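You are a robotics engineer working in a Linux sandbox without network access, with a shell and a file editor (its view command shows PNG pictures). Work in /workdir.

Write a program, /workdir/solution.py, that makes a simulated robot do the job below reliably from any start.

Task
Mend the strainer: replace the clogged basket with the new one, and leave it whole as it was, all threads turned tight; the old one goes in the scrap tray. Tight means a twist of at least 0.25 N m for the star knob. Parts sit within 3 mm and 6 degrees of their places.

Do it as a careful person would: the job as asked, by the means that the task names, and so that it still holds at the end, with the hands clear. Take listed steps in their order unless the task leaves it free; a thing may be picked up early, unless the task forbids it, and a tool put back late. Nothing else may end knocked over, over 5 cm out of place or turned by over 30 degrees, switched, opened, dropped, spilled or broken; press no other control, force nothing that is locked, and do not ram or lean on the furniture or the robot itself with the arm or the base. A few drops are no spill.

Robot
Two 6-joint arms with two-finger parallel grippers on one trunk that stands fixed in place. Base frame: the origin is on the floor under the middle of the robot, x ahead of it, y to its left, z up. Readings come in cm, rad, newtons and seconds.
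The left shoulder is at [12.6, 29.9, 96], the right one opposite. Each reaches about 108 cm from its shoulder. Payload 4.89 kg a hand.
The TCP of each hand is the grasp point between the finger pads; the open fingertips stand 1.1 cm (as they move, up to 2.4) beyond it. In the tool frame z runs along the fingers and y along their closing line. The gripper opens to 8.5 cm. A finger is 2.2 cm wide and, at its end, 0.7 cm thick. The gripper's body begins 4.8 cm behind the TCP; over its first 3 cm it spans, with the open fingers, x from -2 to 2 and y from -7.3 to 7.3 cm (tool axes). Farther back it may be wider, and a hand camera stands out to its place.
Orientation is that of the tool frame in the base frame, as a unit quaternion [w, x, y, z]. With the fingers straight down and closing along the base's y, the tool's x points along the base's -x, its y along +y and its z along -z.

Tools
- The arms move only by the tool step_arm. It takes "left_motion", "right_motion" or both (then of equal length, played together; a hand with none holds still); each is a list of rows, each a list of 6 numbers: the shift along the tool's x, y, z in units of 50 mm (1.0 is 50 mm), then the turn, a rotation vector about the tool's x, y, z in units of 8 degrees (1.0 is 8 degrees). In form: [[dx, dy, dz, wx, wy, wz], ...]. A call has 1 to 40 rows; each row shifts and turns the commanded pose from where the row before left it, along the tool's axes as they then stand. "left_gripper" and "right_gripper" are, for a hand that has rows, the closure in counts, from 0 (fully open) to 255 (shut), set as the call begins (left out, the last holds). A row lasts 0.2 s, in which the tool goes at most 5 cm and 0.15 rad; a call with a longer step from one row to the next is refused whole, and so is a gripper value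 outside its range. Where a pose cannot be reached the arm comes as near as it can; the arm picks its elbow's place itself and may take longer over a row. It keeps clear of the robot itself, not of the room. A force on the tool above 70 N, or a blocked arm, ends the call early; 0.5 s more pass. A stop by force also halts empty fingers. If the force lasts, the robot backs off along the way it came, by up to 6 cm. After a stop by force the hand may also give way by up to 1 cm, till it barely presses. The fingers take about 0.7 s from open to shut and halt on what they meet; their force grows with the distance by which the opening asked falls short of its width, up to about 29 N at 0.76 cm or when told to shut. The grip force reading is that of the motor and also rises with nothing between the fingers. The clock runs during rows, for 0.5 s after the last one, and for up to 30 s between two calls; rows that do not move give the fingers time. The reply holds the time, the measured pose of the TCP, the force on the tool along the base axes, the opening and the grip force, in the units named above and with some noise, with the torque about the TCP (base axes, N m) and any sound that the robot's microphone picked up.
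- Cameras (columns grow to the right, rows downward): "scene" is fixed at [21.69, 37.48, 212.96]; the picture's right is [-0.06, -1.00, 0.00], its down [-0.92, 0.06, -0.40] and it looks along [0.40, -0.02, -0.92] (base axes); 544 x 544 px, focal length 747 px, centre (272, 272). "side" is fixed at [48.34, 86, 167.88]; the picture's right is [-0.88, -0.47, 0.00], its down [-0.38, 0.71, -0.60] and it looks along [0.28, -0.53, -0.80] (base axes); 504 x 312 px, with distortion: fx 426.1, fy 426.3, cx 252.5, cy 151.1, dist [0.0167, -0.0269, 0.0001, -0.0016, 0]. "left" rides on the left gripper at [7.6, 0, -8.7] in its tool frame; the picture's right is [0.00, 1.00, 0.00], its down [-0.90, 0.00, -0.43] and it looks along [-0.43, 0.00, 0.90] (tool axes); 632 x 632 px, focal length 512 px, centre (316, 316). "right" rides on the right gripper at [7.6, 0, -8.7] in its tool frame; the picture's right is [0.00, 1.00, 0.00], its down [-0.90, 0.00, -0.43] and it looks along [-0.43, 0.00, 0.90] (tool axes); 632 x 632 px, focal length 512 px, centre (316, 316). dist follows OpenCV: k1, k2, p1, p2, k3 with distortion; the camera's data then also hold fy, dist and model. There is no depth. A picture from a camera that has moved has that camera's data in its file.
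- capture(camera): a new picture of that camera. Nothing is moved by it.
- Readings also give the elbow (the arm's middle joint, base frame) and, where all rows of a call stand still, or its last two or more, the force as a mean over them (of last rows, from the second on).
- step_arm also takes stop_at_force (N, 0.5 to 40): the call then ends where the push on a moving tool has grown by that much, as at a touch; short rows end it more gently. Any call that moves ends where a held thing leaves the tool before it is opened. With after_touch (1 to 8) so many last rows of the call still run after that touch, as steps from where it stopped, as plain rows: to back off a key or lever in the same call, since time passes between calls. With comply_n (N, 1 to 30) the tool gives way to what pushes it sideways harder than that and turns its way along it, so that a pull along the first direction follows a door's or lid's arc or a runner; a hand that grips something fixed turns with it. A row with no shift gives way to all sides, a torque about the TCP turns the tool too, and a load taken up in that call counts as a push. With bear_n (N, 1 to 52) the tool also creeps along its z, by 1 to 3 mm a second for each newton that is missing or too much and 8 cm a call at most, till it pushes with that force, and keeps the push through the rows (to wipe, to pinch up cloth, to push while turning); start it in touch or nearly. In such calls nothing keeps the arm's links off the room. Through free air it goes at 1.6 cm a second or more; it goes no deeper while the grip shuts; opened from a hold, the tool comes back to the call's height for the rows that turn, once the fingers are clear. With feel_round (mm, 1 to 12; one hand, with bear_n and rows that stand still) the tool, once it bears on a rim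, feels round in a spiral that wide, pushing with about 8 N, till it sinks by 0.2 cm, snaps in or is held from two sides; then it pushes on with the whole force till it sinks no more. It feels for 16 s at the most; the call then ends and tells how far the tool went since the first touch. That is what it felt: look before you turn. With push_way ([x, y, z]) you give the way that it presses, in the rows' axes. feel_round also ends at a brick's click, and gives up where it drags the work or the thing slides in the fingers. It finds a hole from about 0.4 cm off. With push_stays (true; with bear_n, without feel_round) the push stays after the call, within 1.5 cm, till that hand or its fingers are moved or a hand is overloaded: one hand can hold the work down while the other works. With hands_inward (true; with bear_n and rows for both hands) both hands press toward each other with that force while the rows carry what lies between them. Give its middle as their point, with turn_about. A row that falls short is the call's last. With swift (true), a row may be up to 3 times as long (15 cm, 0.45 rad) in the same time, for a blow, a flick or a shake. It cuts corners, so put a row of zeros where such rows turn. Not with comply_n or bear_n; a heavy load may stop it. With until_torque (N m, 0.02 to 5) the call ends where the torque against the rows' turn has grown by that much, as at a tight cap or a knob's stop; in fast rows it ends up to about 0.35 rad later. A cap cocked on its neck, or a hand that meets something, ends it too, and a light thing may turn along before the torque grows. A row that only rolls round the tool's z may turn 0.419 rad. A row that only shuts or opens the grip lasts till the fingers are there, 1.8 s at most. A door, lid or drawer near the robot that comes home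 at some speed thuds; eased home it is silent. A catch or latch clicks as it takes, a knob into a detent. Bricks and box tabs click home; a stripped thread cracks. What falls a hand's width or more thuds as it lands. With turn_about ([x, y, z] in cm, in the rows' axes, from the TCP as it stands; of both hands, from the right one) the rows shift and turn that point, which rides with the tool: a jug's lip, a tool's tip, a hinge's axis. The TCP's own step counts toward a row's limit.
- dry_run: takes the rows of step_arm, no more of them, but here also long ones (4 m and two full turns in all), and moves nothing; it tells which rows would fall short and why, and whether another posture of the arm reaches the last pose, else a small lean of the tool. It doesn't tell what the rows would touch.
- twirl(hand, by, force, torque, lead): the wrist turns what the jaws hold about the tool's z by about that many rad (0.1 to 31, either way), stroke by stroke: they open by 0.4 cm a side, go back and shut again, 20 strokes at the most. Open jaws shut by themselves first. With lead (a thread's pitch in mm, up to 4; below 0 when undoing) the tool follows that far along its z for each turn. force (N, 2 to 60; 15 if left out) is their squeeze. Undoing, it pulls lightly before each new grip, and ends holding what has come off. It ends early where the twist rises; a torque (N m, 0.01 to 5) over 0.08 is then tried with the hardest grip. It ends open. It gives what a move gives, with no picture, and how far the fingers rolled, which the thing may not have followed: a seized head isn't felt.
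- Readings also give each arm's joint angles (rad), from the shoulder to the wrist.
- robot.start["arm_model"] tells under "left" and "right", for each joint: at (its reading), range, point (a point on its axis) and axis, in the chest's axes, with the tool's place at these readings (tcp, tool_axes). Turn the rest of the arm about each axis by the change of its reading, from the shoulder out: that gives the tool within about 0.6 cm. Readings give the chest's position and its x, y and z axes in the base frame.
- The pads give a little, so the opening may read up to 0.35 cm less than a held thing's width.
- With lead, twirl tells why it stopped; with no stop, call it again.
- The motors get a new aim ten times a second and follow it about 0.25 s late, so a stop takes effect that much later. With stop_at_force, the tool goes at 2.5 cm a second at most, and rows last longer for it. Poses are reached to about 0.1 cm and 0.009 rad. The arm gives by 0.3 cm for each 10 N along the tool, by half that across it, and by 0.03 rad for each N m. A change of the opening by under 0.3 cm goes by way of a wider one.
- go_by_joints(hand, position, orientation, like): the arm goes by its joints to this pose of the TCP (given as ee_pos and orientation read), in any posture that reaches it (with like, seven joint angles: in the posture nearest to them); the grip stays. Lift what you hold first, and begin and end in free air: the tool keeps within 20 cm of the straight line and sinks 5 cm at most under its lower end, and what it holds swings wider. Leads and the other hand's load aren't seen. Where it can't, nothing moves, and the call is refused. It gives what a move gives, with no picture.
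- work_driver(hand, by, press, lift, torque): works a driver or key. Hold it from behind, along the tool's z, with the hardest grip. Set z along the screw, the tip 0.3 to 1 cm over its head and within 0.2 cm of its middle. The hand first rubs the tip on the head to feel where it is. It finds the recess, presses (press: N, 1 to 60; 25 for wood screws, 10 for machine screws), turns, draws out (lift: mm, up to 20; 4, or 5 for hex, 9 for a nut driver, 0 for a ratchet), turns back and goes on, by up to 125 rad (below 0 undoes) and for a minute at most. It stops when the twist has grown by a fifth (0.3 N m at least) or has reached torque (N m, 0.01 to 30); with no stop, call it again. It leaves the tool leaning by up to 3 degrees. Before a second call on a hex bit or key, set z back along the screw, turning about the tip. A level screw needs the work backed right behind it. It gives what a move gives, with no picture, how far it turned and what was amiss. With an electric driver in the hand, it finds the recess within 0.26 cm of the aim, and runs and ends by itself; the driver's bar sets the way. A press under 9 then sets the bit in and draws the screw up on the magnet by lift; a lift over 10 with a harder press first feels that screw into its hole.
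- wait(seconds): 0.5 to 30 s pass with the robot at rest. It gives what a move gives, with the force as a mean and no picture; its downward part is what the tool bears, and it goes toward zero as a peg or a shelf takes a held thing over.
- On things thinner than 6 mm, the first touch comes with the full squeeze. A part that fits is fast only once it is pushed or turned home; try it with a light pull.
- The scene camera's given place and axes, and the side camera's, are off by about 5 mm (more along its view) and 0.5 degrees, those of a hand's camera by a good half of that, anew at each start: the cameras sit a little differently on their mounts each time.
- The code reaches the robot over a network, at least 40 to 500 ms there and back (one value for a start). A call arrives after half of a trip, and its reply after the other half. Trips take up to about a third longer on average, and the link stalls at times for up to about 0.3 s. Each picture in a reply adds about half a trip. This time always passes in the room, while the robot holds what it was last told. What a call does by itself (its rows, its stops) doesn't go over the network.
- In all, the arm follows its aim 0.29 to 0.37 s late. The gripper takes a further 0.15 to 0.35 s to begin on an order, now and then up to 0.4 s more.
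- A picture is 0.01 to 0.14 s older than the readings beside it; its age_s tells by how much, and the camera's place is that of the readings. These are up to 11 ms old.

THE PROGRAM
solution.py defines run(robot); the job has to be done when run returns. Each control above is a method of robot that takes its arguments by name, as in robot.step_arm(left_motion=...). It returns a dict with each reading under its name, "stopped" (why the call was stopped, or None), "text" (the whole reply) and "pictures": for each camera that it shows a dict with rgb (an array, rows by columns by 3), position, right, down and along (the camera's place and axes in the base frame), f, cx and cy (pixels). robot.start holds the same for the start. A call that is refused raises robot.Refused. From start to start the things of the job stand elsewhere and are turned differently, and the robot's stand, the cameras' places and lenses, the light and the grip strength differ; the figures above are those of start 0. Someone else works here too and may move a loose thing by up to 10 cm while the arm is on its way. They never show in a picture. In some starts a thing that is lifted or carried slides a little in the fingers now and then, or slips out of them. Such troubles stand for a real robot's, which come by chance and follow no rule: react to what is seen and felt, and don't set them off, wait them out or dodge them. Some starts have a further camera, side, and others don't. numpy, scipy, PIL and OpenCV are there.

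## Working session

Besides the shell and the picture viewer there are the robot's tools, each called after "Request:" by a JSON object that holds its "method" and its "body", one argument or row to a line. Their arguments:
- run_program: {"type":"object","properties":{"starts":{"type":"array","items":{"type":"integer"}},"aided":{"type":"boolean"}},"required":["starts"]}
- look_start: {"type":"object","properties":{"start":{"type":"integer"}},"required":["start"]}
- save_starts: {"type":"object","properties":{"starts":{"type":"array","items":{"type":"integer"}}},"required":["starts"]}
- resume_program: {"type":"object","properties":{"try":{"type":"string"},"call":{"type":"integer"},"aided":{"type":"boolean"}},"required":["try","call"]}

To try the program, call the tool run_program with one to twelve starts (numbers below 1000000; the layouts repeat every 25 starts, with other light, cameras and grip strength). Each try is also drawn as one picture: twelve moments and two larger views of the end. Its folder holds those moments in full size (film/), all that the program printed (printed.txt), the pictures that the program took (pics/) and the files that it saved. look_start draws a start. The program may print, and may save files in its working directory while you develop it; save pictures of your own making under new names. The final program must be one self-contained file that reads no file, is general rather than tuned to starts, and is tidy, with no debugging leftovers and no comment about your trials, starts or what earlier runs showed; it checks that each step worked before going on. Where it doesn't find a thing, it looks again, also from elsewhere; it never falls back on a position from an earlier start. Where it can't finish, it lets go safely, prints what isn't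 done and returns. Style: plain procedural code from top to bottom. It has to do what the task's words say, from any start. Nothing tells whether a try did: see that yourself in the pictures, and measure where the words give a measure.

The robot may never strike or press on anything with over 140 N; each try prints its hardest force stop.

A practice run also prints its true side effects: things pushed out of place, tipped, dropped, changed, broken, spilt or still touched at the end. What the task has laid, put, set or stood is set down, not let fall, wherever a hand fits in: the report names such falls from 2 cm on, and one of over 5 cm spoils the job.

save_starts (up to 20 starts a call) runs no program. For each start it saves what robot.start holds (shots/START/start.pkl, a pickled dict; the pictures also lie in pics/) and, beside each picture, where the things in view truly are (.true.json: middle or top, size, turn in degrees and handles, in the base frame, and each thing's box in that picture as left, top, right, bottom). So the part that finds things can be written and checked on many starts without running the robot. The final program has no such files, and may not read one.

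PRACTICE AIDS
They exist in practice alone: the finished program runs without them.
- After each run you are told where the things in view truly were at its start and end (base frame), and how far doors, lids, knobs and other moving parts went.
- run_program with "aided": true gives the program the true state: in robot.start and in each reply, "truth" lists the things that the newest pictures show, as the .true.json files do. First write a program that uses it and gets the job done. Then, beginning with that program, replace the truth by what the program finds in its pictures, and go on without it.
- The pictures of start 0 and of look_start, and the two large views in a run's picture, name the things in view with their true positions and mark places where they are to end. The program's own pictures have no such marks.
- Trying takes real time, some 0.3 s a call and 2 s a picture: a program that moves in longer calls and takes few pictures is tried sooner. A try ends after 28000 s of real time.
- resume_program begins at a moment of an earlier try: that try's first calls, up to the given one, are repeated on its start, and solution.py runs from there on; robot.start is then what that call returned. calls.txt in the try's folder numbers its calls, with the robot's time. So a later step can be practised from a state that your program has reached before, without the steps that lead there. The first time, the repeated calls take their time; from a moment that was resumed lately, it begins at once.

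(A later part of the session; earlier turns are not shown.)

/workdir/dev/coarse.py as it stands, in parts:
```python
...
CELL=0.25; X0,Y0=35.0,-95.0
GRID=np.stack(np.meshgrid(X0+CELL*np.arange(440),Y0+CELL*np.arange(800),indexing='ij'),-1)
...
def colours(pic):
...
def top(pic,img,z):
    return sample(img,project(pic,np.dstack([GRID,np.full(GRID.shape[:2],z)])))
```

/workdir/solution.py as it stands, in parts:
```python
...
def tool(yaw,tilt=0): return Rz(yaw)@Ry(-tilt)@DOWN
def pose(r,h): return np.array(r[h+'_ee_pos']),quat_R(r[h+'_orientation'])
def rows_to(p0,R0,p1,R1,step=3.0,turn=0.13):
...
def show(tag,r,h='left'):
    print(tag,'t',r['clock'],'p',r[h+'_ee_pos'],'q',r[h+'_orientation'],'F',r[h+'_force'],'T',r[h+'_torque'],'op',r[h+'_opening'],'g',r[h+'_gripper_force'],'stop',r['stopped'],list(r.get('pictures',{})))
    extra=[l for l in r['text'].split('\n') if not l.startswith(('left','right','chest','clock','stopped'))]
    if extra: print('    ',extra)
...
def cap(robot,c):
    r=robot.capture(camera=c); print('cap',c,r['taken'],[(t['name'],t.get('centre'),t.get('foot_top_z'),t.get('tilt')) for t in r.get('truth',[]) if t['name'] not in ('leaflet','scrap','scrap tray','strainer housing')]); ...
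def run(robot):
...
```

View /tmp/s.png

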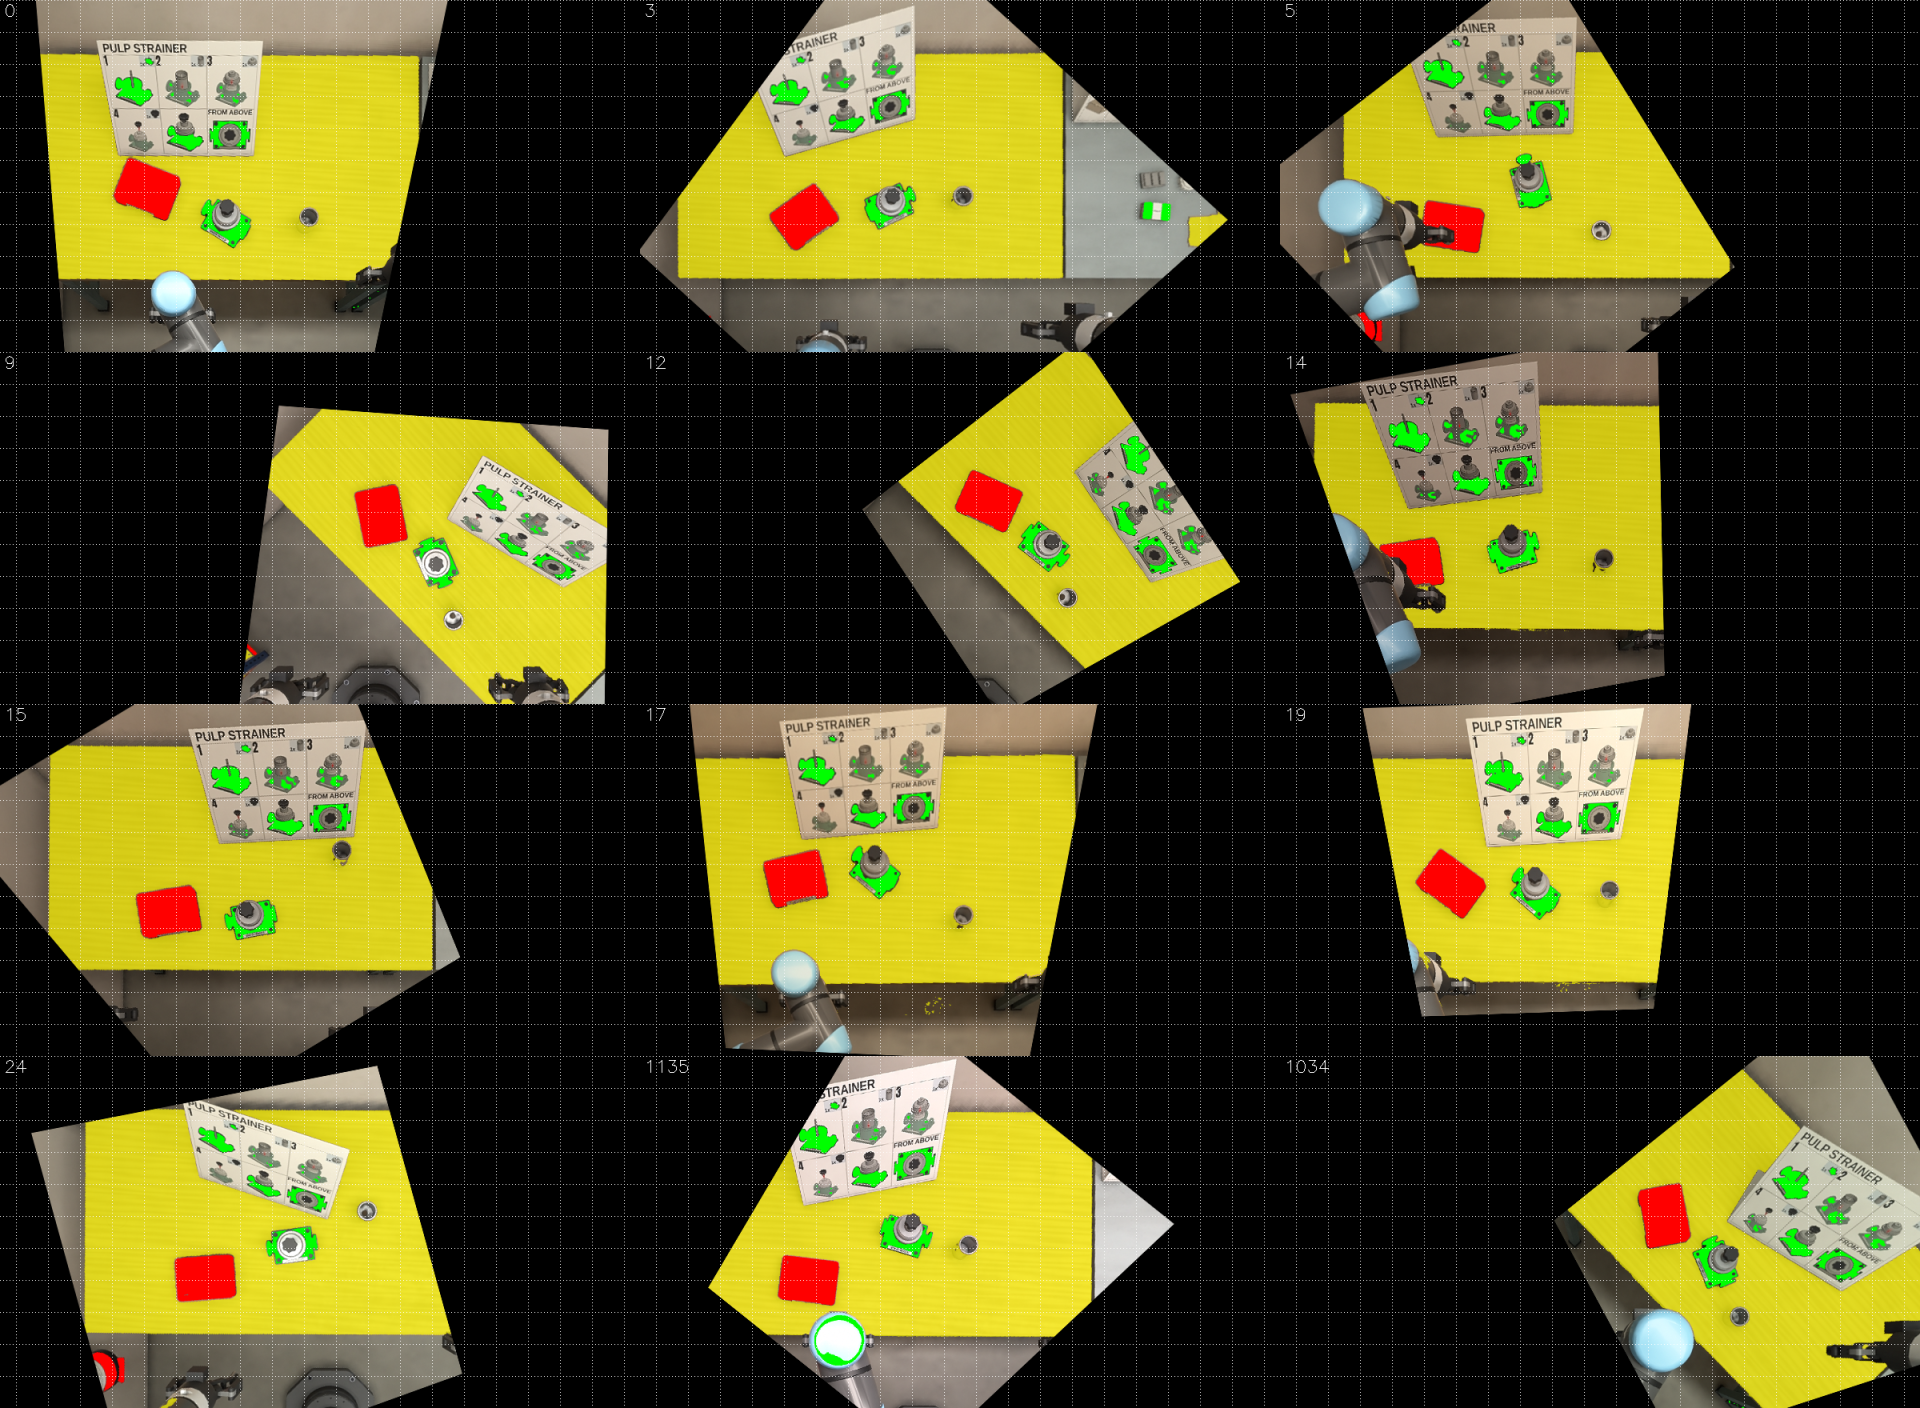

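```bash
cd /workdir; cat > dev/aided.py <<'E'
from scipy.spatial.transform import Rotation as Rot
from scipy import ndimage
S={}
DOWN=np.diag([-1.,1,-1])
def tool(yaw,tilt=0): return Rot.from_euler('ZY',[yaw,-tilt],degrees=True).as_matrix()@DOWN
def pose(h=None):
    h=h or S['h']; q=S['r'][h+'_orientation']; return np.array(S['r'][h+'_ee_pos']),Rot.from_quat([q[1],q[2],q[3],q[0]]).as_matrix()
def show(tag):
    r=S['r'];h=S['h']
    print(tag,'t',r['clock'],'p',r[h+'_ee_pos'],'F',r[h+'_force'],'T',r[h+'_torque'],'op',r[h+'_opening'],'g',r[h+'_gripper_force'],'el',r[h+'_joint angles'][3],'|',(r['stopped'] or '')[:75],[l for l in r['text'].split('\n') if not l.startswith(('left','right','chest','clock','stopped'))] or '')
def rows_to(p0,R0,p1,R1,step=3.0,turn=0.13):
    rv=Rot.from_matrix(R0.T@R1).as_rotvec()
    n=int(max(1,np.ceil(np.linalg.norm(p1-p0)/step),np.ceil(np.linalg.norm(rv)/turn)))
    rows=[];R=R0
    for i in range(n):
        rows.append(list(R.T@(p1-p0)/n/5)+list(np.degrees(rv/n)/8)); R=R@Rot.from_rotvec(rv/n).as_matrix()
    return rows
class Lost(Exception): pass
def move(p,R,step=3.0,grip=None,h=None,**kw):
    h=h or S['h']; p0,R0=pose(h); rows=rows_to(p0,R0,np.array(p,float),R,step)
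    if grip is not None: kw[h+'_gripper']=grip
    while rows:
        S['r']=S['robot'].step_arm(**{h+'_motion':rows[:40]},**kw); rows=rows[40:]
        if S['r']['stopped']: break
    show('move %s'%np.round(p,1))
    if 'left the tool' in (S['r']['stopped'] or ''): raise Lost
    return S['r']['stopped']
def grip(c):
    S['r']=S['robot'].step_arm(**{S['h']+'_motion':[[0]*6],S['h']+'_gripper':c}); show('grip %d'%c)
def cap(tag,c=None):
    c=c or S['h']; r=S['robot'].capture(camera=c)
    for t in r['truth']: S['T'][t['name']]=t
    p=r['pictures'][c]; S['n']+=1
    import pickle
    pickle.dump(dict(pic=p,tag=tag,cam=c,truth=dict(S['T']),pose=pose(),opening=S['r'][S['h']+'_opening']),open('%02d_%s.pkl'%(S['n'],tag),'wb'))
    print('  cap',S['n'],tag,[(t['name'],t.get('centre'),t.get('tilt')) for t in r['truth'] if t['name'] in ('basket','clogged basket','star knob','strainer lid','scrap tray') and t['name'].split()[-1] in tag])
    return p
def base(h=None): return np.array([6,42 if (h or S['h'])=='left' else -42,96.])
def heading(xy):
    d=np.array(xy[:2])-base()[:2]
    return np.degrees(np.arctan2(d[1],d[0])+np.sign(base()[1])*np.arcsin(13.3/np.hypot(*d)))
def stretch(p,R):
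    w=np.array(p)-24.2*R[:,2]; a=np.radians(heading(w)); u=np.array([np.cos(a),np.sin(a),0]); n=np.array([-u[1],u[0],0])
    ax=np.cross(R[:,2],n); ax/=np.linalg.norm(ax); w=w-base()-10*ax
    return np.hypot(w@u,w[2])
def within(p,R):
    p=np.array(p,float); a=np.radians(heading(p))
    while stretch(p,R)>80.5: p[:2]-=0.5*np.array([np.cos(a),np.sin(a)])
    return p
def least_tilt(*pts):
    for t in range(0,45,5):
        if all(stretch(p,tool(heading(p),t))<80.5 for p in pts): return t
    return 45
def at(n): t=S['T'][n]; return np.array(t.get('centre',t.get('top')))
def pick(n,name,up,tilt,opening,high):
    for k in range(3):
        c=at(n); R=tool(heading(c),tilt); z=S['T'][n]['foot_top_z'][0]+up
        move(within([*c[:2],max(z+9,high)],R),R,grip=opening); cap(name+'_hover')
        if np.linalg.norm(at(n)-c)>0.5: print('MOVED',c,at(n)); continue
        move([*c[:2],z+4.5],R); cap(name+'_near')
        if np.linalg.norm(at(n)-c)>0.5: print('MOVED',c,at(n)); move(within([*c[:2],z+9],R),R); continue
        move([*c[:2],z],R,step=0.5,stop_at_force=8); move([*c[:2],z],R); cap(name+'_around')
        if np.linalg.norm(at(n)-c)>0.5: print('MOVED',c,at(n)); move(within([*c[:2],z+9],R),R); continue
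        grip(255); return
def put(n,name,xy,foot,up,tilt,opening,high):
    p,R=pose(); move([*p[:2],high],R,step=2)
    R=tool(heading(xy),tilt); move([*xy,high],R,step=2); cap(name+'_held')
    d=np.array(xy)-at(n)[:2]; p,_=pose(); up=p[2]-S['T'][n]['foot_top_z'][0]; print('  offset',d,'up',up)
    xy=p[:2]+d
    move([*xy,high if foot>75 else foot+up+1.5],R,step=2)
    move([*xy,foot+up-0.6],R,step=0.4,stop_at_force=5); cap(name+'_down')
    if opening is not None:
        grip(opening); p,R=pose(); move(within([*p[:2],93],R),R); cap(name+'_after')
def spot(c,taken,room):
    p=S['scene']; free=top(p,p['wood'],74.0)>0.5
    free=ndimage.binary_closing(free,iterations=2); d=ndimage.distance_transform_edt(free)*CELL
    for t in taken: d=np.minimum(d,np.linalg.norm(GRID-t,axis=-1)-4)
    rad=np.linalg.norm(GRID-base()[:2],axis=-1)
    sc=np.minimum(d,room)*5-np.linalg.norm(GRID-c,axis=-1)-100*((rad>84)|(rad<48))
    i=np.unravel_index(sc.argmax(),sc.shape); print('spot',GRID[i],d[i]); return GRID[i]
def unwind():
    p,R=pose(); a=S['r'][S['h']+'_joint angles'][6]
    move(p,tool(heading(p)))
def run(robot):
    S.update(robot=robot,r=robot.start,T={t['name']:t for t in robot.start['truth']},n=0)
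    c=at('star knob')[:2]; h=S['h']='left' if c[1]>0 else 'right'
    for g in ('left','right'): move([42,base(g)[1],110],tool(0),h=g)
    S['scene']=cap('survey','scene'); colours(S['scene'])
    y=heading(c)
    for dy,tilt,z in((0,0,101),(-80,0,96),(80,0,96),(0,30,94),(0,0,92)):
        R=tool(y+dy,tilt); p=np.array([*c,z]); p[:2]-=np.array([np.cos(np.radians(y)),np.sin(np.radians(y))])*tilt/5
        move(within(p,R),R); cap('calib')
    steps=[]
    R=tool(y); move([*c,87.7],R,step=0.5,stop_at_force=8,grip=50); move([*c,87.7],R); cap('knob_around')
    for i in range(3):
        S['r']=robot.twirl(hand=h,by=-31,lead=-1.25,force=30); show('twirl')
        if S['r']['stopped']: break
    cap('knob_off')
    kp=spot(c,[],9); lp=spot(c,[kp],10)
    def knob_out():
        p,R=pose(); move([*p[:2],91],R,step=1); unwind()
        put('star knob','knob',kp,74,3.2,0,50,91)
    lt=least_tilt([*c,93])
    def lid_out():
        pick('strainer lid','lid',5.9,lt,100,93); put('strainer lid','lid',lp,74,5.9,lt,100,92.5)
    def old_out():
        t=least_tilt([*c,94],[*at('scrap')[:2],94])
        pick('clogged basket','clogged_basket',7.35+t*0.01,t,40,93)
        put('clogged basket','clogged_basket_tray',at('scrap')[:2],74.4,7.35,t,40,94.2)
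    def new_in():
        t=least_tilt([*c,94],[*at('basket')[:2],92])
        pick('basket','basket',7.35+t*0.01,t,0,92); put('basket','basket',c,75.3,7.35,t,40,94.2)
    def lid_in():
        pick('strainer lid','lid',5.9,lt,100,92); put('strainer lid','lid',c,79.7,5.9,lt,100,92.5)
    def knob_in():
        pick('star knob','knob',3.2,0,40,91); put('star knob','knob',c,85.2,3.2,0,None,90.5)
    for f in (knob_out,lid_out,old_out,new_in,lid_in,knob_in):
        print('==',f.__name__)
        try: f()
        except Lost:
            S['r']=robot.wait(seconds=2); show('LOST'); cap('lost_knob_lid_basket'); p,R=pose()
            move(within([*p[:2],100],R),R,grip=0); cap('lost_knob_lid_basket'); move([42,base()[1],110],tool(0)); cap('lost_knob_lid_basket','scene')
            return
    for i in range(3):
        S['r']=robot.twirl(hand=h,by=31,lead=1.25,force=20,torque=0.5); show('twirl')
        if S['r']['stopped']: break
    p,R=pose(); move([*p[:2],92],R); cap('knob_end'); unwind(); move([42,base()[1],110],tool(0))
E
cat dev/coarse.py dev/aided.py > solution.py
```

```text
(no output)
```

Request:
{"method": "run_program", "body": {
  "starts": [1,8,9,15],
  "aided": true
}}

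```text
start 1: the program ran to its end; ended at 302 s after 50 calls; force stops 0; side effects: none; picture: runs/009_start1/film.png
truly, at the start (base frame, cm): strainer housing middle [80.2, 33.0, 79.8], turned -166.0 degrees; basket middle [80.1, 11.7, 77.4], turned -55.0 degrees; strainer lid middle [80.2, 33.0, 82.1], turned -166.0 degrees; star knob middle [80.2, 33.0, 86.0], turned -166.0 degrees; scrap top [80.4, 57.0, 74.4], turned -92.0 degrees
truly, at the end (base frame, cm): strainer housing middle [80.2, 33.0, 79.8], turned -166.0 degrees; basket middle [80.1, 11.7, 77.4], turned -55.0 degrees; strainer lid middle [68.2, 19.3, 76.4], turned -178.0 degrees; star knob middle [68.2, 42.8, 75.4], turned -156.0 degrees; clogged basket middle [80.2, 33.0, 78.7], turned -166.0 degrees; scrap top [80.4, 57.0, 74.4], turned -92.0 degrees
.2 42.8 93. ] t 267.7 p [68.23, 42.9, 93.02] F [-0.3, -0.2, -0.8] T [-0.02, 0.03, -0.02] op 6.86 g 0.0 el 1.669 |  
  cap 11 knob_after [('star knob', [68.2, 42.8, 75.4], 0)]
== lid_out
move [80.2 33.  94.6] t 270.9 p [80.46, 33.0, 94.53] F [0.2, -0.3, 0.4] T [0.03, -0.02, 0.02] op 5.23 g 0.2 el 1.185 |  
  cap 12 lid_hover [('strainer lid', [80.2, 33.0, 82.1], 0)]
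move [80.2 33.  90.1] t 273.3 p [80.23, 32.96, 90.09] F [0.0, 0.1, -0.4] T [0.01, 0.01, -0.01] op 5.23 g 0.1 el 1.253 |  
  cap 13 lid_near [('strainer lid', [80.2, 33.0, 82.1], 0)]
move [80.2 33.  85.6] t 277.0 p [79.99, 32.93, 85.63] F [-0.1, 0.5, -0.1] T [-0.01, 0.0, 0.01] op 5.23 g 0.0 el 1.309 |  
move [80.2 33.  85.6] t 278.3 p [80.29, 33.08, 85.62] F [-0.1, 0.2, -0.3] T [0.03, 0.01, -0.03] op 5.23 g 0.1 el 1.299 |  
  cap 14 lid_around [('strainer lid', [80.2, 33.0, 82.1], 0)]
grip 255 t 281.1 p [80.28, 33.05, 85.61] F [0.8, -1.2, -0.2] T [0.01, 0.02, -0.02] op 3.21 g 42.9 el 1.299 |  
move [80.3 33.  92.5] t 283.1 p [80.2, 32.98, 92.41] F [0.4, -0.6, -2.3] T [0.0, 0.03, 0.01] op 3.21 g 42.6 el 1.227 |  
move [68.5 20.5 92.5] t 286.0 p [68.4, 20.6, 92.5] F [0.3, -0.6, -2.3] T [0.0, 0.01, 0.01] op 3.21 g 42.7 el 1.552 |  
  cap 15 lid_held [('strainer lid', [68.4, 20.7, 89.0], 1)]
  offset [ 0.1 -0.2] up 5.900000000000006
move [68.5 20.4 81.4] t 289.1 p [68.59, 20.31, 81.37] F [0.8, -0.4, 0.2] T [0.0, -0.02, 0.0] op 0.01 g 32.2 el 1.644 |  
move [68.5 20.4 79.3] t 290.3 p [68.59, 20.32, 81.38] F [-1.2, 0.2, 0.8] T [0.02, -0.03, 0.01] op 0.01 g 32.1 el 1.646 | stopped in row 1 (left hand): the held thing left the tool; the commanded p 
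LOST t 293.4 p [68.6, 20.32, 81.39] F [0.7, 0.3, -0.4] T [0.03, 0.0, 0.0] op 0.01 g 32.4 el 1.644 |  
  cap 16 lost_knob_lid_basket [('basket', [80.1, 11.7, 77.4], 0), ('strainer lid', [68.2, 19.3, 76.4], 0), ('star knob', [68.2, 42.8, 75.4], 0)]
move [ 68.6  20.3 100. ] t 296.9 p [68.82, 20.35, 100.29] F [-0.2, -0.5, -0.2] T [0.0, -0.02, -0.02] op 8.5 g 0.1 el 1.419 |  
  cap 17 lost_knob_lid_basket [('basket', [80.1, 11.7, 77.4], 0), ('strainer lid', [68.2, 19.3, 76.4], 0), ('star knob', [68.2, 42.8, 75.4], 0), ('clogged basket', [80.2, 33.0, 78.7], 0)]
move [ 42.  42. 110.] t 301.4 p [41.73, 42.04, 109.86] F [1.0, -0.5, 0.4] T [-0.01, 0.0, 0.03] op 8.5 g 0.0 el 1.991 |  
  cap 18 lost_knob_lid_basket [('basket', [80.1, 11.7, 77.4], 0), ('strainer lid', [68.2, 19.3, 76.4], 0), ('star knob', [68.2, 42.8, 75.4], 0), ('clogged basket', [80.2, 33.0, 78.7], 0)]

start 8: the program ran to its end; ended at 570 s after 120 calls; force stops 0; side effects: none; picture: runs/009_start8/film.png
truly, at the start (base frame, cm): strainer housing middle [92.6, 19.3, 79.8], turned -53.0 degrees; basket middle [75.8, -0.7, 77.4], turned 143.0 degrees; strainer lid middle [92.6, 19.3, 82.1], turned -53.0 degrees; star knob middle [92.6, 19.3, 86.0], turned -53.0 degrees; scrap top [92.0, 50.1, 74.4], turned -77.0 degrees
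truly, at the end (base frame, cm): strainer housing middle [92.6, 19.3, 79.8], turned -53.0 degrees; basket middle [92.8, 19.2, 78.7], turned 158.0 degrees; strainer lid middle [92.6, 19.4, 82.1], turned -53.0 degrees; star knob middle [92.6, 19.3, 86.0], turned -86.0 degrees; clogged basket middle [92.0, 50.1, 77.8], turned -33.0 degrees; scrap top [92.0, 50.1, 74.4], turned -77.0 degrees
 op 5.13 g 0.0 el 0.508 |  
  cap 35 lid_after [('strainer lid', [92.6, 19.4, 82.1], 0)]
== knob_in
move [81.6 10.9 91. ] t 370.8 p [81.45, 11.05, 90.76] F [-1.8, -0.6, 0.5] T [0.02, 0.01, 0.01] op 7.25 g 0.1 el 0.929 |  
  cap 36 knob_hover [('star knob', [81.6, 10.9, 75.4], 0)]
move [81.6 10.9 81.7] t 373.2 p [81.75, 10.72, 81.82] F [-0.1, -0.7, 0.1] T [0.01, -0.02, -0.01] op 7.25 g 0.0 el 1.005 |  
  cap 37 knob_near [('star knob', [81.6, 10.9, 75.4], 0)]
move [81.6 10.9 77.2] t 376.7 p [81.4, 11.0, 77.16] F [-0.1, 0.2, 0.4] T [0.02, -0.02, -0.01] op 7.25 g 0.1 el 1.058 |  
move [81.6 10.9 77.2] t 377.9 p [81.63, 10.9, 77.17] F [0.2, 0.3, -0.2] T [0.01, 0.01, 0.0] op 7.25 g 0.0 el 1.045 |  
  cap 38 knob_around [('star knob', [81.6, 10.9, 75.4], 0)]
grip 255 t 380.8 p [81.61, 10.87, 77.2] F [-0.1, -0.1, -0.5] T [0.01, 0.01, 0.0] op 4.33 g 33.7 el 1.044 |  
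move [81.6 10.9 90.5] t 383.2 p [81.7, 10.84, 90.54] F [-0.5, 0.0, -0.8] T [0.04, -0.01, 0.02] op 4.33 g 33.7 el 0.923 |  
move [92.6 19.3 90.5] t 385.5 p [92.54, 19.39, 90.57] F [0.0, 0.6, -0.1] T [-0.01, 0.0, 0.0] op 4.33 g 33.5 el 0.316 |  
  cap 39 knob_held [('star knob', [92.5, 19.4, 88.4], 0)]
  offset [ 0.1 -0.1] up 3.569999999999993
move [92.6 19.3 90.5] t 387.3 p [92.64, 19.29, 90.34] F [-0.1, -0.8, 0.1] T [0.04, 0.01, -0.03] op 4.33 g 33.7 el 0.307 |  
move [92.6 19.3 88.2] t 389.6 p [92.68, 19.32, 88.74] F [2.1, 1.3, 0.6] T [-0.06, -0.06, -0.01] op 4.33 g 33.4 el 0.38 | stopped in row 6 (left hand): the force on the tool changed by as much as w 
  cap 40 knob_down [('star knob', [92.6, 19.3, 86.7], 0)]
twirl t 459.0 p [92.63, 19.43, 88.37] F [0.4, 0.0, 0.4] T [-0.02, 0.02, 0.0] op 6.38 g 0.0 el 0.372 |  ['fingers rolled: 18.326', 'strokes: 7']
twirl t 524.9 p [92.63, 19.33, 88.27] F [0.3, 0.6, -0.1] T [-0.05, 0.01, -0.03] op 6.38 g 0.0 el 0.379 |  ['fingers rolled: 15.708', 'strokes: 6']
twirl t 561.4 p [92.63, 19.34, 88.29] F [0.0, 1.0, -0.5] T [0.01, 0.01, -0.03] op 6.43 g 0.1 el 0.396 | the twist at the wrist rose to the torque asked for ['fingers rolled: 4.014', 'strokes: 4']
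move [92.6 19.3 92. ] t 562.7 p [92.61, 19.3, 91.94] F [-0.1, -0.7, 0.2] T [0.03, 0.0, 0.01] op 6.43 g 0.1 el 0.276 |  
  cap 41 knob_end [('star knob', [92.6, 19.3, 86.0], 0)]
move [92.6 19.3 91.9] t 565.1 p [92.6, 19.39, 91.85] F [-0.9, 1.1, -0.8] T [-0.03, 0.0, 0.0] op 6.43 g 0.1 el 0.25 |  
move [ 42.  42. 110.] t 570.1 p [41.94, 42.11, 109.84] F [0.0, 0.2, 1.1] T [-0.01, 0.01, 0.03] op 6.43 g 0.0 el 1.99 |

start 9: the program ran to its end; ended at 567 s after 125 calls; force stops 0; side effects: none; picture: runs/009_start9/film.png
truly, at the start (base frame, cm): strainer housing middle [80.1, -31.0, 79.8], turned -157.0 degrees; basket middle [63.4, -36.1, 77.4], turned -106.0 degrees; strainer lid middle [80.1, -31.0, 82.1], turned -157.0 degrees; star knob middle [80.1, -31.0, 86.0], turned -157.0 degrees; scrap top [94.3, -14.4, 74.4], turned -169.0 degrees; leaflet middle [91.2, -57.5, 87.3], turned -121.0 degrees
truly, at the end (base frame, cm): strainer housing middle [80.1, -31.0, 79.8], turned -157.0 degrees; basket middle [80.2, -31.0, 78.7], turned -100.0 degrees; strainer lid middle [80.1, -31.0, 82.1], turned -162.0 degrees; star knob middle [80.1, -31.0, 86.0], turned 168.0 degrees; clogged basket middle [94.4, -14.4, 77.8], turned -146.0 degrees; scrap top [94.3, -14.4, 74.4], turned -169.0 degrees
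ner lid', [80.1, -31.0, 82.1], 0)]
== knob_in
move [ 76.1 -17.6  91. ] t 365.6 p [76.3, -17.5, 91.27] F [0.4, 0.5, 0.1] T [-0.04, -0.03, -0.01] op 7.23 g 0.0 el 1.257 |  
  cap 38 knob_hover [('star knob', [76.1, -17.6, 75.4], 0)]
move [ 76.1 -17.6  81.7] t 367.6 p [76.19, -17.75, 81.58] F [0.6, -0.5, 0.3] T [0.0, 0.02, -0.04] op 7.23 g 0.1 el 1.347 |  
  cap 39 knob_near [('star knob', [76.1, -17.6, 75.4], 0)]
move [ 76.1 -17.6  77.2] t 370.5 p [75.95, -17.34, 77.22] F [0.2, -0.1, -0.5] T [0.01, -0.02, 0.01] op 7.23 g 0.0 el 1.379 |  
move [ 76.1 -17.6  77.2] t 371.6 p [76.11, -17.7, 77.21] F [-0.1, 0.7, -0.7] T [0.0, 0.01, -0.02] op 7.23 g 0.0 el 1.37 |  
  cap 40 knob_around [('star knob', [76.1, -17.6, 75.4], 0)]
grip 255 t 374.2 p [76.12, -17.7, 77.24] F [-0.3, -0.2, 0.3] T [0.0, 0.0, 0.0] op 4.32 g 33.5 el 1.37 |  
move [ 76.1 -17.7  90.5] t 376.5 p [75.99, -17.74, 90.2] F [0.3, -0.1, 0.6] T [0.02, -0.03, -0.02] op 4.32 g 34.0 el 1.278 |  
move [ 80.1 -31.   90.5] t 378.7 p [80.08, -30.8, 90.77] F [0.3, 0.0, 0.2] T [0.03, 0.01, 0.01] op 4.32 g 33.3 el 1.25 |  
  cap 41 knob_held [('star knob', [80.1, -30.8, 88.9], 1)]
  offset [ 0.  -0.2] up 3.3699999999999903
move [ 80.1 -31.   90.5] t 380.1 p [80.07, -30.97, 90.5] F [-0.7, 0.4, 0.0] T [0.0, -0.02, -0.01] op 4.32 g 32.7 el 1.246 |  
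move [ 80.1 -31.   88. ] t 382.2 p [80.16, -31.02, 88.53] F [0.2, -0.3, 0.6] T [-0.05, -0.03, -0.02] op 4.32 g 33.2 el 1.264 | stopped in row 7 (right hand): the force on the tool changed by as much as  
  cap 42 knob_down [('star knob', [80.1, -31.0, 86.7], 0)]
twirl t 452.5 p [80.16, -31.01, 88.25] F [-0.9, -0.9, -0.5] T [-0.05, -0.02, 0.0] op 6.34 g 0.2 el 1.281 |  ['fingers rolled: 18.326', 'strokes: 7']
twirl t 522.3 p [80.22, -31.0, 88.07] F [-0.1, -0.1, 0.7] T [0.03, -0.02, 0.02] op 6.34 g 0.0 el 1.288 |  ['fingers rolled: 15.708', 'strokes: 6']
twirl t 559.9 p [80.11, -31.01, 88.05] F [-1.6, -0.5, -0.1] T [-0.02, 0.02, -0.01] op 6.34 g 0.0 el 1.295 | the twist at the wrist rose to the torque asked for ['fingers rolled: 3.927', 'strokes: 4']
move [ 80.1 -31.   92. ] t 561.2 p [80.06, -31.01, 92.06] F [0.4, -0.3, 0.2] T [-0.01, 0.0, 0.01] op 6.34 g 0.0 el 1.253 |  
  cap 43 knob_end [('star knob', [80.1, -31.0, 86.0], 0)]
move [ 80.1 -31.   92.1] t 563.2 p [80.02, -30.99, 92.01] F [0.1, -0.4, -0.7] T [0.01, 0.01, 0.0] op 6.34 g 0.0 el 1.225 |  
move [ 42. -42. 110.] t 567.0 p [42.42, -42.1, 109.8] F [-0.6, 0.3, 0.2] T [-0.01, 0.01, 0.01] op 6.34 g 0.0 el 1.986 |

start 15: the program ran to its end; ended at 536 s after 120 calls; force stops 0; side effects: none; picture: runs/009_start15/film.png
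truly, at the start (base frame, cm): strainer housing middle [78.4, 25.2, 79.8], turned -79.0 degrees; basket middle [97.5, -1.9, 77.4], turned 4.0 degrees; strainer lid middle [78.4, 25.2, 82.1], turned -79.0 degrees; star knob middle [78.4, 25.2, 86.0], turned -79.0 degrees; scrap top [80.2, 50.4, 74.4], turned -81.0 degrees
truly, at the end (base frame, cm): strainer housing middle [78.4, 25.2, 79.8], turned -79.0 degrees; basket middle [78.4, 25.1, 78.7], turned 20.0 degrees; strainer lid middle [78.4, 25.2, 82.1], turned -80.0 degrees; star knob middle [78.4, 25.2, 86.0], turned 107.0 degrees; clogged basket middle [80.2, 50.4, 77.8], turned -60.0 degrees; scrap top [80.2, 50.4, 74.4], turned -81.0 degrees
0.01] op 5.23 g 0.0 el 1.241 |  
  cap 35 lid_after [('strainer lid', [78.4, 25.2, 82.1], 0)]
== knob_in
move [80.3  9.4 91. ] t 332.4 p [80.46, 9.48, 91.01] F [-0.3, 0.1, 0.5] T [-0.01, 0.01, -0.02] op 7.24 g 0.0 el 0.941 |  
  cap 36 knob_hover [('star knob', [80.3, 9.4, 75.4], 0)]
move [80.3  9.4 81.7] t 333.9 p [80.36, 9.14, 81.65] F [-1.1, 0.5, 0.5] T [0.0, 0.0, 0.0] op 7.24 g 0.1 el 1.051 |  
  cap 37 knob_near [('star knob', [80.3, 9.4, 75.4], 0)]
move [80.3  9.4 77.2] t 336.4 p [80.18, 9.57, 77.27] F [-0.4, 0.0, 0.0] T [-0.06, 0.06, -0.05] op 7.24 g 0.1 el 1.08 |  
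move [80.3  9.4 77.2] t 337.2 p [80.38, 9.44, 77.17] F [0.6, -0.1, -0.4] T [-0.01, -0.01, -0.04] op 7.24 g 0.1 el 1.073 |  
  cap 38 knob_around [('star knob', [80.3, 9.4, 75.4], 0)]
grip 255 t 339.4 p [80.38, 9.45, 77.16] F [0.5, 0.2, -0.1] T [0.01, 0.0, -0.01] op 4.41 g 41.7 el 1.073 |  
move [80.4  9.4 90.5] t 341.4 p [80.4, 9.32, 90.56] F [0.2, -0.1, 0.1] T [0.03, 0.05, -0.01] op 4.41 g 41.2 el 0.956 |  
move [78.4 25.2 90.5] t 343.9 p [78.54, 25.17, 90.51] F [0.5, 0.4, -0.5] T [0.01, -0.03, 0.03] op 4.41 g 41.5 el 1.258 |  
  cap 39 knob_held [('star knob', [78.5, 25.2, 88.8], 1)]
  offset [-0.1  0. ] up 3.210000000000008
move [78.4 25.2 90.5] t 344.8 p [78.4, 25.22, 90.6] F [0.2, 0.4, -0.7] T [-0.02, -0.01, -0.03] op 4.41 g 41.2 el 1.269 |  
move [78.4 25.2 87.8] t 346.7 p [78.42, 25.24, 88.52] F [-1.7, -3.1, -1.4] T [-0.1, -0.01, 0.03] op 4.36 g 41.2 el 1.299 | stopped in row 7 (left hand): the force on the tool changed by as much as w 
  cap 40 knob_down [('star knob', [78.4, 25.2, 87.0], 0)]
twirl t 414.7 p [78.39, 25.2, 88.53] F [-0.2, -0.1, -0.6] T [0.06, 0.03, -0.01] op 6.4 g 0.1 el 1.292 |  ['fingers rolled: 18.326', 'strokes: 7']
twirl t 481.9 p [78.42, 25.2, 88.39] F [0.5, -0.8, 0.0] T [0.02, 0.0, 0.03] op 6.4 g 0.1 el 1.293 |  ['fingers rolled: 15.708', 'strokes: 6']
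twirl t 530.1 p [78.38, 25.18, 88.32] F [-0.9, -0.2, -0.4] T [0.03, -0.03, -0.02] op 6.4 g 0.1 el 1.3 | the twist at the wrist rose to the torque asked for ['fingers rolled: 6.667', 'strokes: 5']
move [78.4 25.2 92. ] t 531.1 p [78.33, 25.24, 91.94] F [0.3, -0.1, 0.1] T [0.01, 0.0, -0.01] op 6.4 g 0.0 el 1.262 |  
  cap 41 knob_end [('star knob', [78.4, 25.2, 86.0], 0)]
move [78.3 25.2 91.9] t 532.1 p [78.38, 25.17, 92.01] F [0.4, 0.3, -0.6] T [0.0, 0.01, 0.02] op 6.4 g 0.1 el 1.25 |  
move [ 42.  42. 110.] t 535.7 p [41.93, 42.13, 110.01] F [-0.8, -0.4, 0.4] T [-0.05, -0.01, -0.01] op 6.4 g 0.1 el 1.984 |
```

```bash
cd /workdir; ls runs
```

```text
003_start0
004_start0
005_start0
006_start0
007_start0
009_start1
009_start15
009_start8
009_start9
```

```bash
cd /workdir/runs; for s in 1 8 9 15; do echo "--- $s"; grep -E 'twirl|==|held|offset|MOVED|grip 255|_down|_after|spot|LOST|heard|sound' 009_start$s/printed.txt | sed -E 's/ T \[[^]]*\]//' | cut -c1-170; done | head -150; ls 009_start1
```

```text
--- 1
twirl t 106.9 p [80.27, 32.96, 88.12] F [0.1, -0.5, 1.0] op 6.4 g 0.0 el 1.267 |  ['fingers rolled: -15.184', 'strokes: 6']
twirl t 175.6 p [80.22, 32.95, 88.52] F [-0.3, -0.6, 0.4] op 6.4 g 0.0 el 1.288 |  ['fingers rolled: -12.566', 'strokes: 5']
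twirl t 244.3 p [80.13, 32.95, 89.35] F [0.7, 0.8, 0.2] op 4.4 g 42.7 el 1.278 | it has come off its thread and is still held ['fingers rolled: -12.566', 'strokes: 5']
spot [68.25 42.75] 9.017344398435716
spot [68.5 20.5] 10.0
== knob_out
  cap 9 knob_held [('star knob', [68.2, 42.7, 89.0], 1)]
  offset [0.05 0.05] up 3.5400000000000063
  cap 10 knob_down [('star knob', [68.2, 42.8, 75.5], 1)]
  cap 11 knob_after [('star knob', [68.2, 42.8, 75.4], 0)]
== lid_out
grip 255 t 281.1 p [80.28, 33.05, 85.61] F [0.8, -1.2, -0.2] op 3.21 g 42.9 el 1.299 |  
  cap 15 lid_held [('strainer lid', [68.4, 20.7, 89.0], 1)]
  offset [ 0.1 -0.2] up 5.900000000000006
move [68.5 20.4 79.3] t 290.3 p [68.59, 20.32, 81.38] F [-1.2, 0.2, 0.8] op 0.01 g 32.1 el 1.646 | stopped in row 1 (left hand): the held thing left the tool; the command
LOST t 293.4 p [68.6, 20.32, 81.39] F [0.7, 0.3, -0.4] op 0.01 g 32.4 el 1.644 |  
--- 8
twirl t 103.8 p [92.61, 19.37, 88.04] F [-0.3, 0.2, 0.0] op 6.35 g 0.1 el 0.346 |  ['fingers rolled: -15.184', 'strokes: 6']
twirl t 171.3 p [92.64, 19.34, 88.32] F [-0.5, -0.1, 0.4] op 6.35 g 0.0 el 0.367 |  ['fingers rolled: -12.566', 'strokes: 5']
twirl t 234.0 p [92.64, 19.33, 89.1] F [0.2, 0.6, 0.2] op 4.33 g 33.7 el 0.386 | it has come off its thread and is still held ['fingers rolled: -12.566', 'strokes: 5']
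spot [81.5 11. ] 9.031195934094221
spot [78. 29.] 10.077822185373186
== knob_out
  cap 9 knob_held [('star knob', [81.6, 11.2, 89.2], 1)]
  offset [-0.1 -0.2] up 3.269999999999996
  cap 10 knob_down [('star knob', [81.6, 10.9, 75.5], 1)]
  cap 11 knob_after [('star knob', [81.6, 10.9, 75.4], 0)]
== lid_out
grip 255 t 265.8 p [92.56, 19.3, 85.55] F [0.7, 0.0, 0.5] op 3.21 g 33.9 el 0.66 |  
  cap 15 lid_held [('strainer lid', [78.0, 29.0, 89.2], 1)]
  offset [0. 0.] up 5.8500000000000085
  cap 16 lid_down [('strainer lid', [78.0, 29.0, 76.4], 0)]
  cap 17 lid_after [('strainer lid', [78.0, 29.0, 76.4], 0)]
== old_out
grip 255 t 291.9 p [92.67, 19.26, 82.76] F [-0.3, -0.5, -0.5] op 5.44 g 33.5 el 0.668 |  
  cap 21 clogged_basket_tray_held [('basket', [75.8, -0.7, 77.4], 0), ('clogged basket', [92.1, 50.1, 90.3], 0), ('scrap tray', [92.0, 50.1, 76.0], 0)]
  offset [-0.1  0. ] up 7.490000000000009
  cap 22 clogged_basket_tray_down [('basket', [75.8, -0.7, 77.4], 0), ('clogged basket', [92.0, 50.1, 77.9], 0), ('scrap tray', [92.0, 50.1, 76.0], 0)]
  cap 23 clogged_basket_tray_after [('basket', [75.8, -0.7, 77.4], 0), ('clogged basket', [92.0, 50.1, 77.8], 0), ('scrap tray', [92.0, 50.1, 76.0], 0)]
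== new_in
grip 255 t 321.8 p [75.78, -0.69, 81.45] F [-0.5, 0.7, 1.1] op 5.44 g 33.8 el 1.122 |  
  cap 27 basket_held [('basket', [92.5, 19.5, 90.1], 0)]
  offset [ 0.1 -0.2] up 7.510000000000005
  cap 28 basket_down [('basket', [92.9, 19.2, 78.8], 0)]
  cap 29 basket_after [('basket', [92.9, 19.2, 78.7], 0)]
== lid_in
grip 255 t 352.4 p [77.96, 28.95, 79.94] F [0.5, -0.9, 0.0] op 3.23 g 34.0 el 1.485 |  
  cap 33 lid_held [('strainer lid', [92.8, 19.2, 89.0], 0)]
  offset [-0.2  0.1] up 6.040000000000006
  cap 34 lid_down [('strainer lid', [92.6, 19.4, 82.1], 0)]
  cap 35 lid_after [('strainer lid', [92.6, 19.4, 82.1], 0)]
== knob_in
grip 255 t 380.8 p [81.61, 10.87, 77.2] F [-0.1, -0.1, -0.5] op 4.33 g 33.7 el 1.044 |  
  cap 39 knob_held [('star knob', [92.5, 19.4, 88.4], 0)]
  offset [ 0.1 -0.1] up 3.569999999999993
  cap 40 knob_down [('star knob', [92.6, 19.3, 86.7], 0)]
twirl t 459.0 p [92.63, 19.43, 88.37] F [0.4, 0.0, 0.4] op 6.38 g 0.0 el 0.372 |  ['fingers rolled: 18.326', 'strokes: 7']
twirl t 524.9 p [92.63, 19.33, 88.27] F [0.3, 0.6, -0.1] op 6.38 g 0.0 el 0.379 |  ['fingers rolled: 15.708', 'strokes: 6']
twirl t 561.4 p [92.63, 19.34, 88.29] F [0.0, 1.0, -0.5] op 6.43 g 0.1 el 0.396 | the twist at the wrist rose to the torque asked for ['fingers rolled: 4.014', 'strokes: 
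--- 9
twirl t 102.1 p [80.14, -31.04, 88.1] F [0.7, 0.1, -0.4] op 6.36 g 0.1 el 1.285 |  ['fingers rolled: -15.184', 'strokes: 6']
twirl t 173.4 p [80.15, -31.04, 88.41] F [-0.3, -0.5, -1.1] op 6.36 g 0.1 el 1.262 |  ['fingers rolled: -12.566', 'strokes: 5']
twirl t 238.9 p [80.1, -30.96, 89.26] F [0.4, -0.3, 0.4] op 4.32 g 33.6 el 1.272 | it has come off its thread and is still held ['fingers rolled: -12.566', 'strokes: 5']
spot [ 76.  -17.5] 8.609587678861281
spot [ 72.5 -48. ] 10.040542814011602
== knob_out
  cap 9 knob_held [('star knob', [76.0, -17.2, 89.0], 1)]
  offset [ 0.  -0.3] up 3.430000000000007
  cap 10 knob_down [('star knob', [76.0, -17.6, 75.5], 1)]
  cap 11 knob_after [('star knob', [76.1, -17.6, 75.4], 0)]
== lid_out
grip 255 t 268.3 p [80.03, -30.99, 85.53] F [-0.3, 0.2, -0.2] op 3.16 g 33.5 el 1.307 |  
  cap 15 lid_held [('strainer lid', [72.6, -48.0, 89.1], 1)]
  offset [-0.1  0. ] up 5.799999999999997
  cap 16 lid_down [('strainer lid', [72.4, -48.0, 76.4], 0)]
  cap 17 lid_after [('strainer lid', [72.4, -48.0, 76.4], 0)]
== old_out
grip 255 t 291.7 p [80.09, -31.02, 82.78] F [-0.4, -0.5, -0.6] op 5.38 g 33.8 el 1.482 |  
  cap 21 clogged_basket_tray_held [('basket', [63.4, -36.1, 77.4], 0), ('clogged basket', [94.3, -14.3, 90.2], 0), ('scrap tray', [94.3, -14.4, 76.0], 0)]
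  offset [ 0.  -0.1] up 7.480000000000004
  cap 22 clogged_basket_tray_down [('basket', [63.4, -36.1, 77.4], 0), ('clogged basket', [94.4, -14.4, 77.9], 0), ('scrap tray', [94.3, -14.4, 76.0], 0)]
  cap 23 clogged_basket_tray_after [('basket', [63.4, -36.1, 77.4], 0), ('clogged basket', [94.4, -14.4, 77.8], 0), ('scrap tray', [94.3, -14.4, 76.0], 0)]
== new_in
grip 255 t 317.1 p [63.39, -36.03, 81.37] F [1.0, -0.3, 2.3] op 5.38 g 33.9 el 1.915 |  
  cap 27 basket_held [('basket', [79.9, -31.2, 90.3], 0), ('clogged basket', [94.4, -14.4, 77.8], 0)]
  offset [0.2 0.2] up 7.38000000000001
  cap 28 basket_down [('basket', [80.2, -31.0, 78.8], 0)]
  cap 29 basket_after [('basket', [80.2, -31.0, 78.7], 0), ('clogged basket', [94.4, -14.4, 77.8], 0)]
== lid_in
MOVED [ 72.4 -48.   76.4] [ 71.1 -40.4  76.4]
grip 255 t 349.3 p [71.06, -40.33, 79.85] F [0.0, -0.7, -0.1] op 3.16 g 34.6 el 1.688 |  
  cap 35 lid_held [('strainer lid', [80.2, -30.9, 89.3], 0)]
  offset [-0.1 -0.1] up 5.829999999999998
  cap 36 lid_down [('strainer lid', [80.1, -31.0, 82.2], 0)]
  cap 37 lid_after [('strainer lid', [80.1, -31.0, 82.1], 0)]
== knob_in
grip 255 t 374.2 p [76.12, -17.7, 77.24] F [-0.3, -0.2, 0.3] op 4.32 g 33.5 el 1.37 |  
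  cap 41 knob_held [('star knob', [80.1, -30.8, 88.9], 1)]
  offset [ 0.  -0.2] up 3.3699999999999903
  cap 42 knob_down [('star knob', [80.1, -31.0, 86.7], 0)]
twirl t 452.5 p [80.16, -31.01, 88.25] F [-0.9, -0.9, -0.5] op 6.34 g 0.2 el 1.281 |  ['fingers rolled: 18.326', 'strokes: 7']
twirl t 522.3 p [80.22, -31.0, 88.07] F [-0.1, -0.1, 0.7] op 6.34 g 0.0 el 1.288 |  ['fingers rolled: 15.708', 'strokes: 6']
twirl t 559.9 p [80.11, -31.01, 88.05] F [-1.6, -0.5, -0.1] op 6.34 g 0.0 el 1.295 | the twist at the wrist rose to the torque asked for ['fingers rolled: 3.927', 'stroke
--- 15
twirl t 97.0 p [78.39, 25.21, 88.05] F [-0.4, 0.5, 0.5] op 6.41 g 0.1 el 1.288 |  ['fingers rolled: -15.184', 'strokes: 6']
twirl t 164.5 p [78.38, 25.17, 88.48] F [-0.1, 0.8, 0.3] op 6.41 g 0.0 el 1.293 |  ['fingers rolled: -12.566', 'strokes: 5']
twirl t 226.8 p [78.38, 25.18, 89.29] F [0.1, -0.7, 0.5] op 4.42 g 41.6 el 1.271 | it has come off its thread and is still held ['fingers rolled: -12.566', 'strokes: 5']
spot [80.25  9.5 ] 9.013878188659973
spot [89.75 35.75] 8.609587678861281
== knob_out
  cap 9 knob_held [('star knob', [80.1, 9.5, 88.8], 1)]
  offset [0.15 0.  ] up 3.519999999999996
  cap 10 knob_down [('star knob', [80.4, 9.4, 75.5], 1)]
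  cap 11 knob_after [('star knob', [80.3, 9.4, 75.4], 0)]
== lid_out
grip 255 t 251.4 p [78.37, 25.21, 85.66] F [0.0, 0.1, -0.1] op 3.19 g 41.8 el 1.323 |  
  cap 15 lid_held [('strainer lid', [90.0, 35.8, 89.1], 0)]
  offset [-0.25 -0.05] up 5.950000000000003
  cap 16 lid_down [('strainer lid', [89.7, 35.8, 76.4], 0)]
  cap 17 lid_after [('strainer lid', [89.7, 35.8, 76.4], 0)]
== old_out
grip 255 t 270.4 p [78.46, 25.17, 82.72] F [-0.2, -0.6, 0.1] op 5.44 g 41.4 el 1.339 |  
  cap 21 clogged_basket_tray_held [('basket', [97.5, -1.9, 77.4], 0), ('clogged basket', [80.2, 50.4, 90.2], 0), ('scrap tray', [80.2, 50.4, 76.0], 0)]
  offset [0. 0.] up 7.420000000000002
  cap 22 clogged_basket_tray_down [('basket', [97.5, -1.9, 77.4], 0), ('clogged basket', [80.2, 50.4, 77.9], 0), ('scrap tray', [80.2, 50.4, 76.0], 0)]
  cap 23 clogged_basket_tray_after [('basket', [97.5, -1.9, 77.4], 0), ('clogged basket', [80.2, 50.4, 77.8], 0), ('scrap tray', [80.2, 50.4, 76.0], 0)]
== new_in
grip 255 t 294.3 p [97.45, -1.9, 81.75] F [-0.2, -1.1, 2.8] op 5.39 g 41.9 el 0.564 |  
  cap 27 basket_held [('basket', [78.7, 25.4, 89.8], 0)]
  offset [-0.3 -0.2] up 7.760000000000005
  cap 28 basket_down [('basket', [78.5, 25.1, 78.8], 0)]
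  cap 29 basket_after [('basket', [78.5, 25.1, 78.7], 0)]
== lid_in
grip 255 t 319.4 p [89.73, 35.76, 79.86] F [-0.3, -0.1, 1.2] op 3.18 g 41.5 el 0.916 |  
  cap 33 lid_held [('strainer lid', [78.3, 25.3, 89.1], 0)]
  offset [ 0.1 -0.1] up 5.859999999999999
  cap 34 lid_down [('strainer lid', [78.5, 25.1, 84.9], 0)]
  cap 35 lid_after [('strainer lid', [78.4, 25.2, 82.1], 0)]
== knob_in
grip 255 t 339.4 p [80.38, 9.45, 77.16] F [0.5, 0.2, -0.1] op 4.41 g 41.7 el 1.073 |  
  cap 39 knob_held [('star knob', [78.5, 25.2, 88.8], 1)]
  offset [-0.1  0. ] up 3.210000000000008
  cap 40 knob_down [('star knob', [78.4, 25.2, 87.0], 0)]
twirl t 414.7 p [78.39, 25.2, 88.53] F [-0.2, -0.1, -0.6] op 6.4 g 0.1 el 1.292 |  ['fingers rolled: 18.326', 'strokes: 7']
twirl t 481.9 p [78.42, 25.2, 88.39] F [0.5, -0.8, 0.0] op 6.4 g 0.1 el 1.293 |  ['fingers rolled: 15.708', 'strokes: 6']
twirl t 530.1 p [78.38, 25.18, 88.32] F [-0.9, -0.2, -0.4] op 6.4 g 0.1 el 1.3 | the twist at the wrist rose to the torque asked for ['fingers rolled: 6.667', 'strokes: 5
01_survey.pkl
02_calib.pkl
03_calib.pkl
04_calib.pkl
05_calib.pkl
06_calib.pkl
07_knob_around.pkl
08_knob_off.pkl
09_knob_held.pkl
10_knob_down.pkl
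11_knob_after.pkl
12_lid_hover.pkl
13_lid_near.pkl
14_lid_around.pkl
15_lid_held.pkl
16_lost_knob_lid_basket.pkl
17_lost_knob_lid_basket.pkl
18_lost_knob_lid_basket.pkl
calls.txt
film
film.png
pics
printed.txt
solution.py
```

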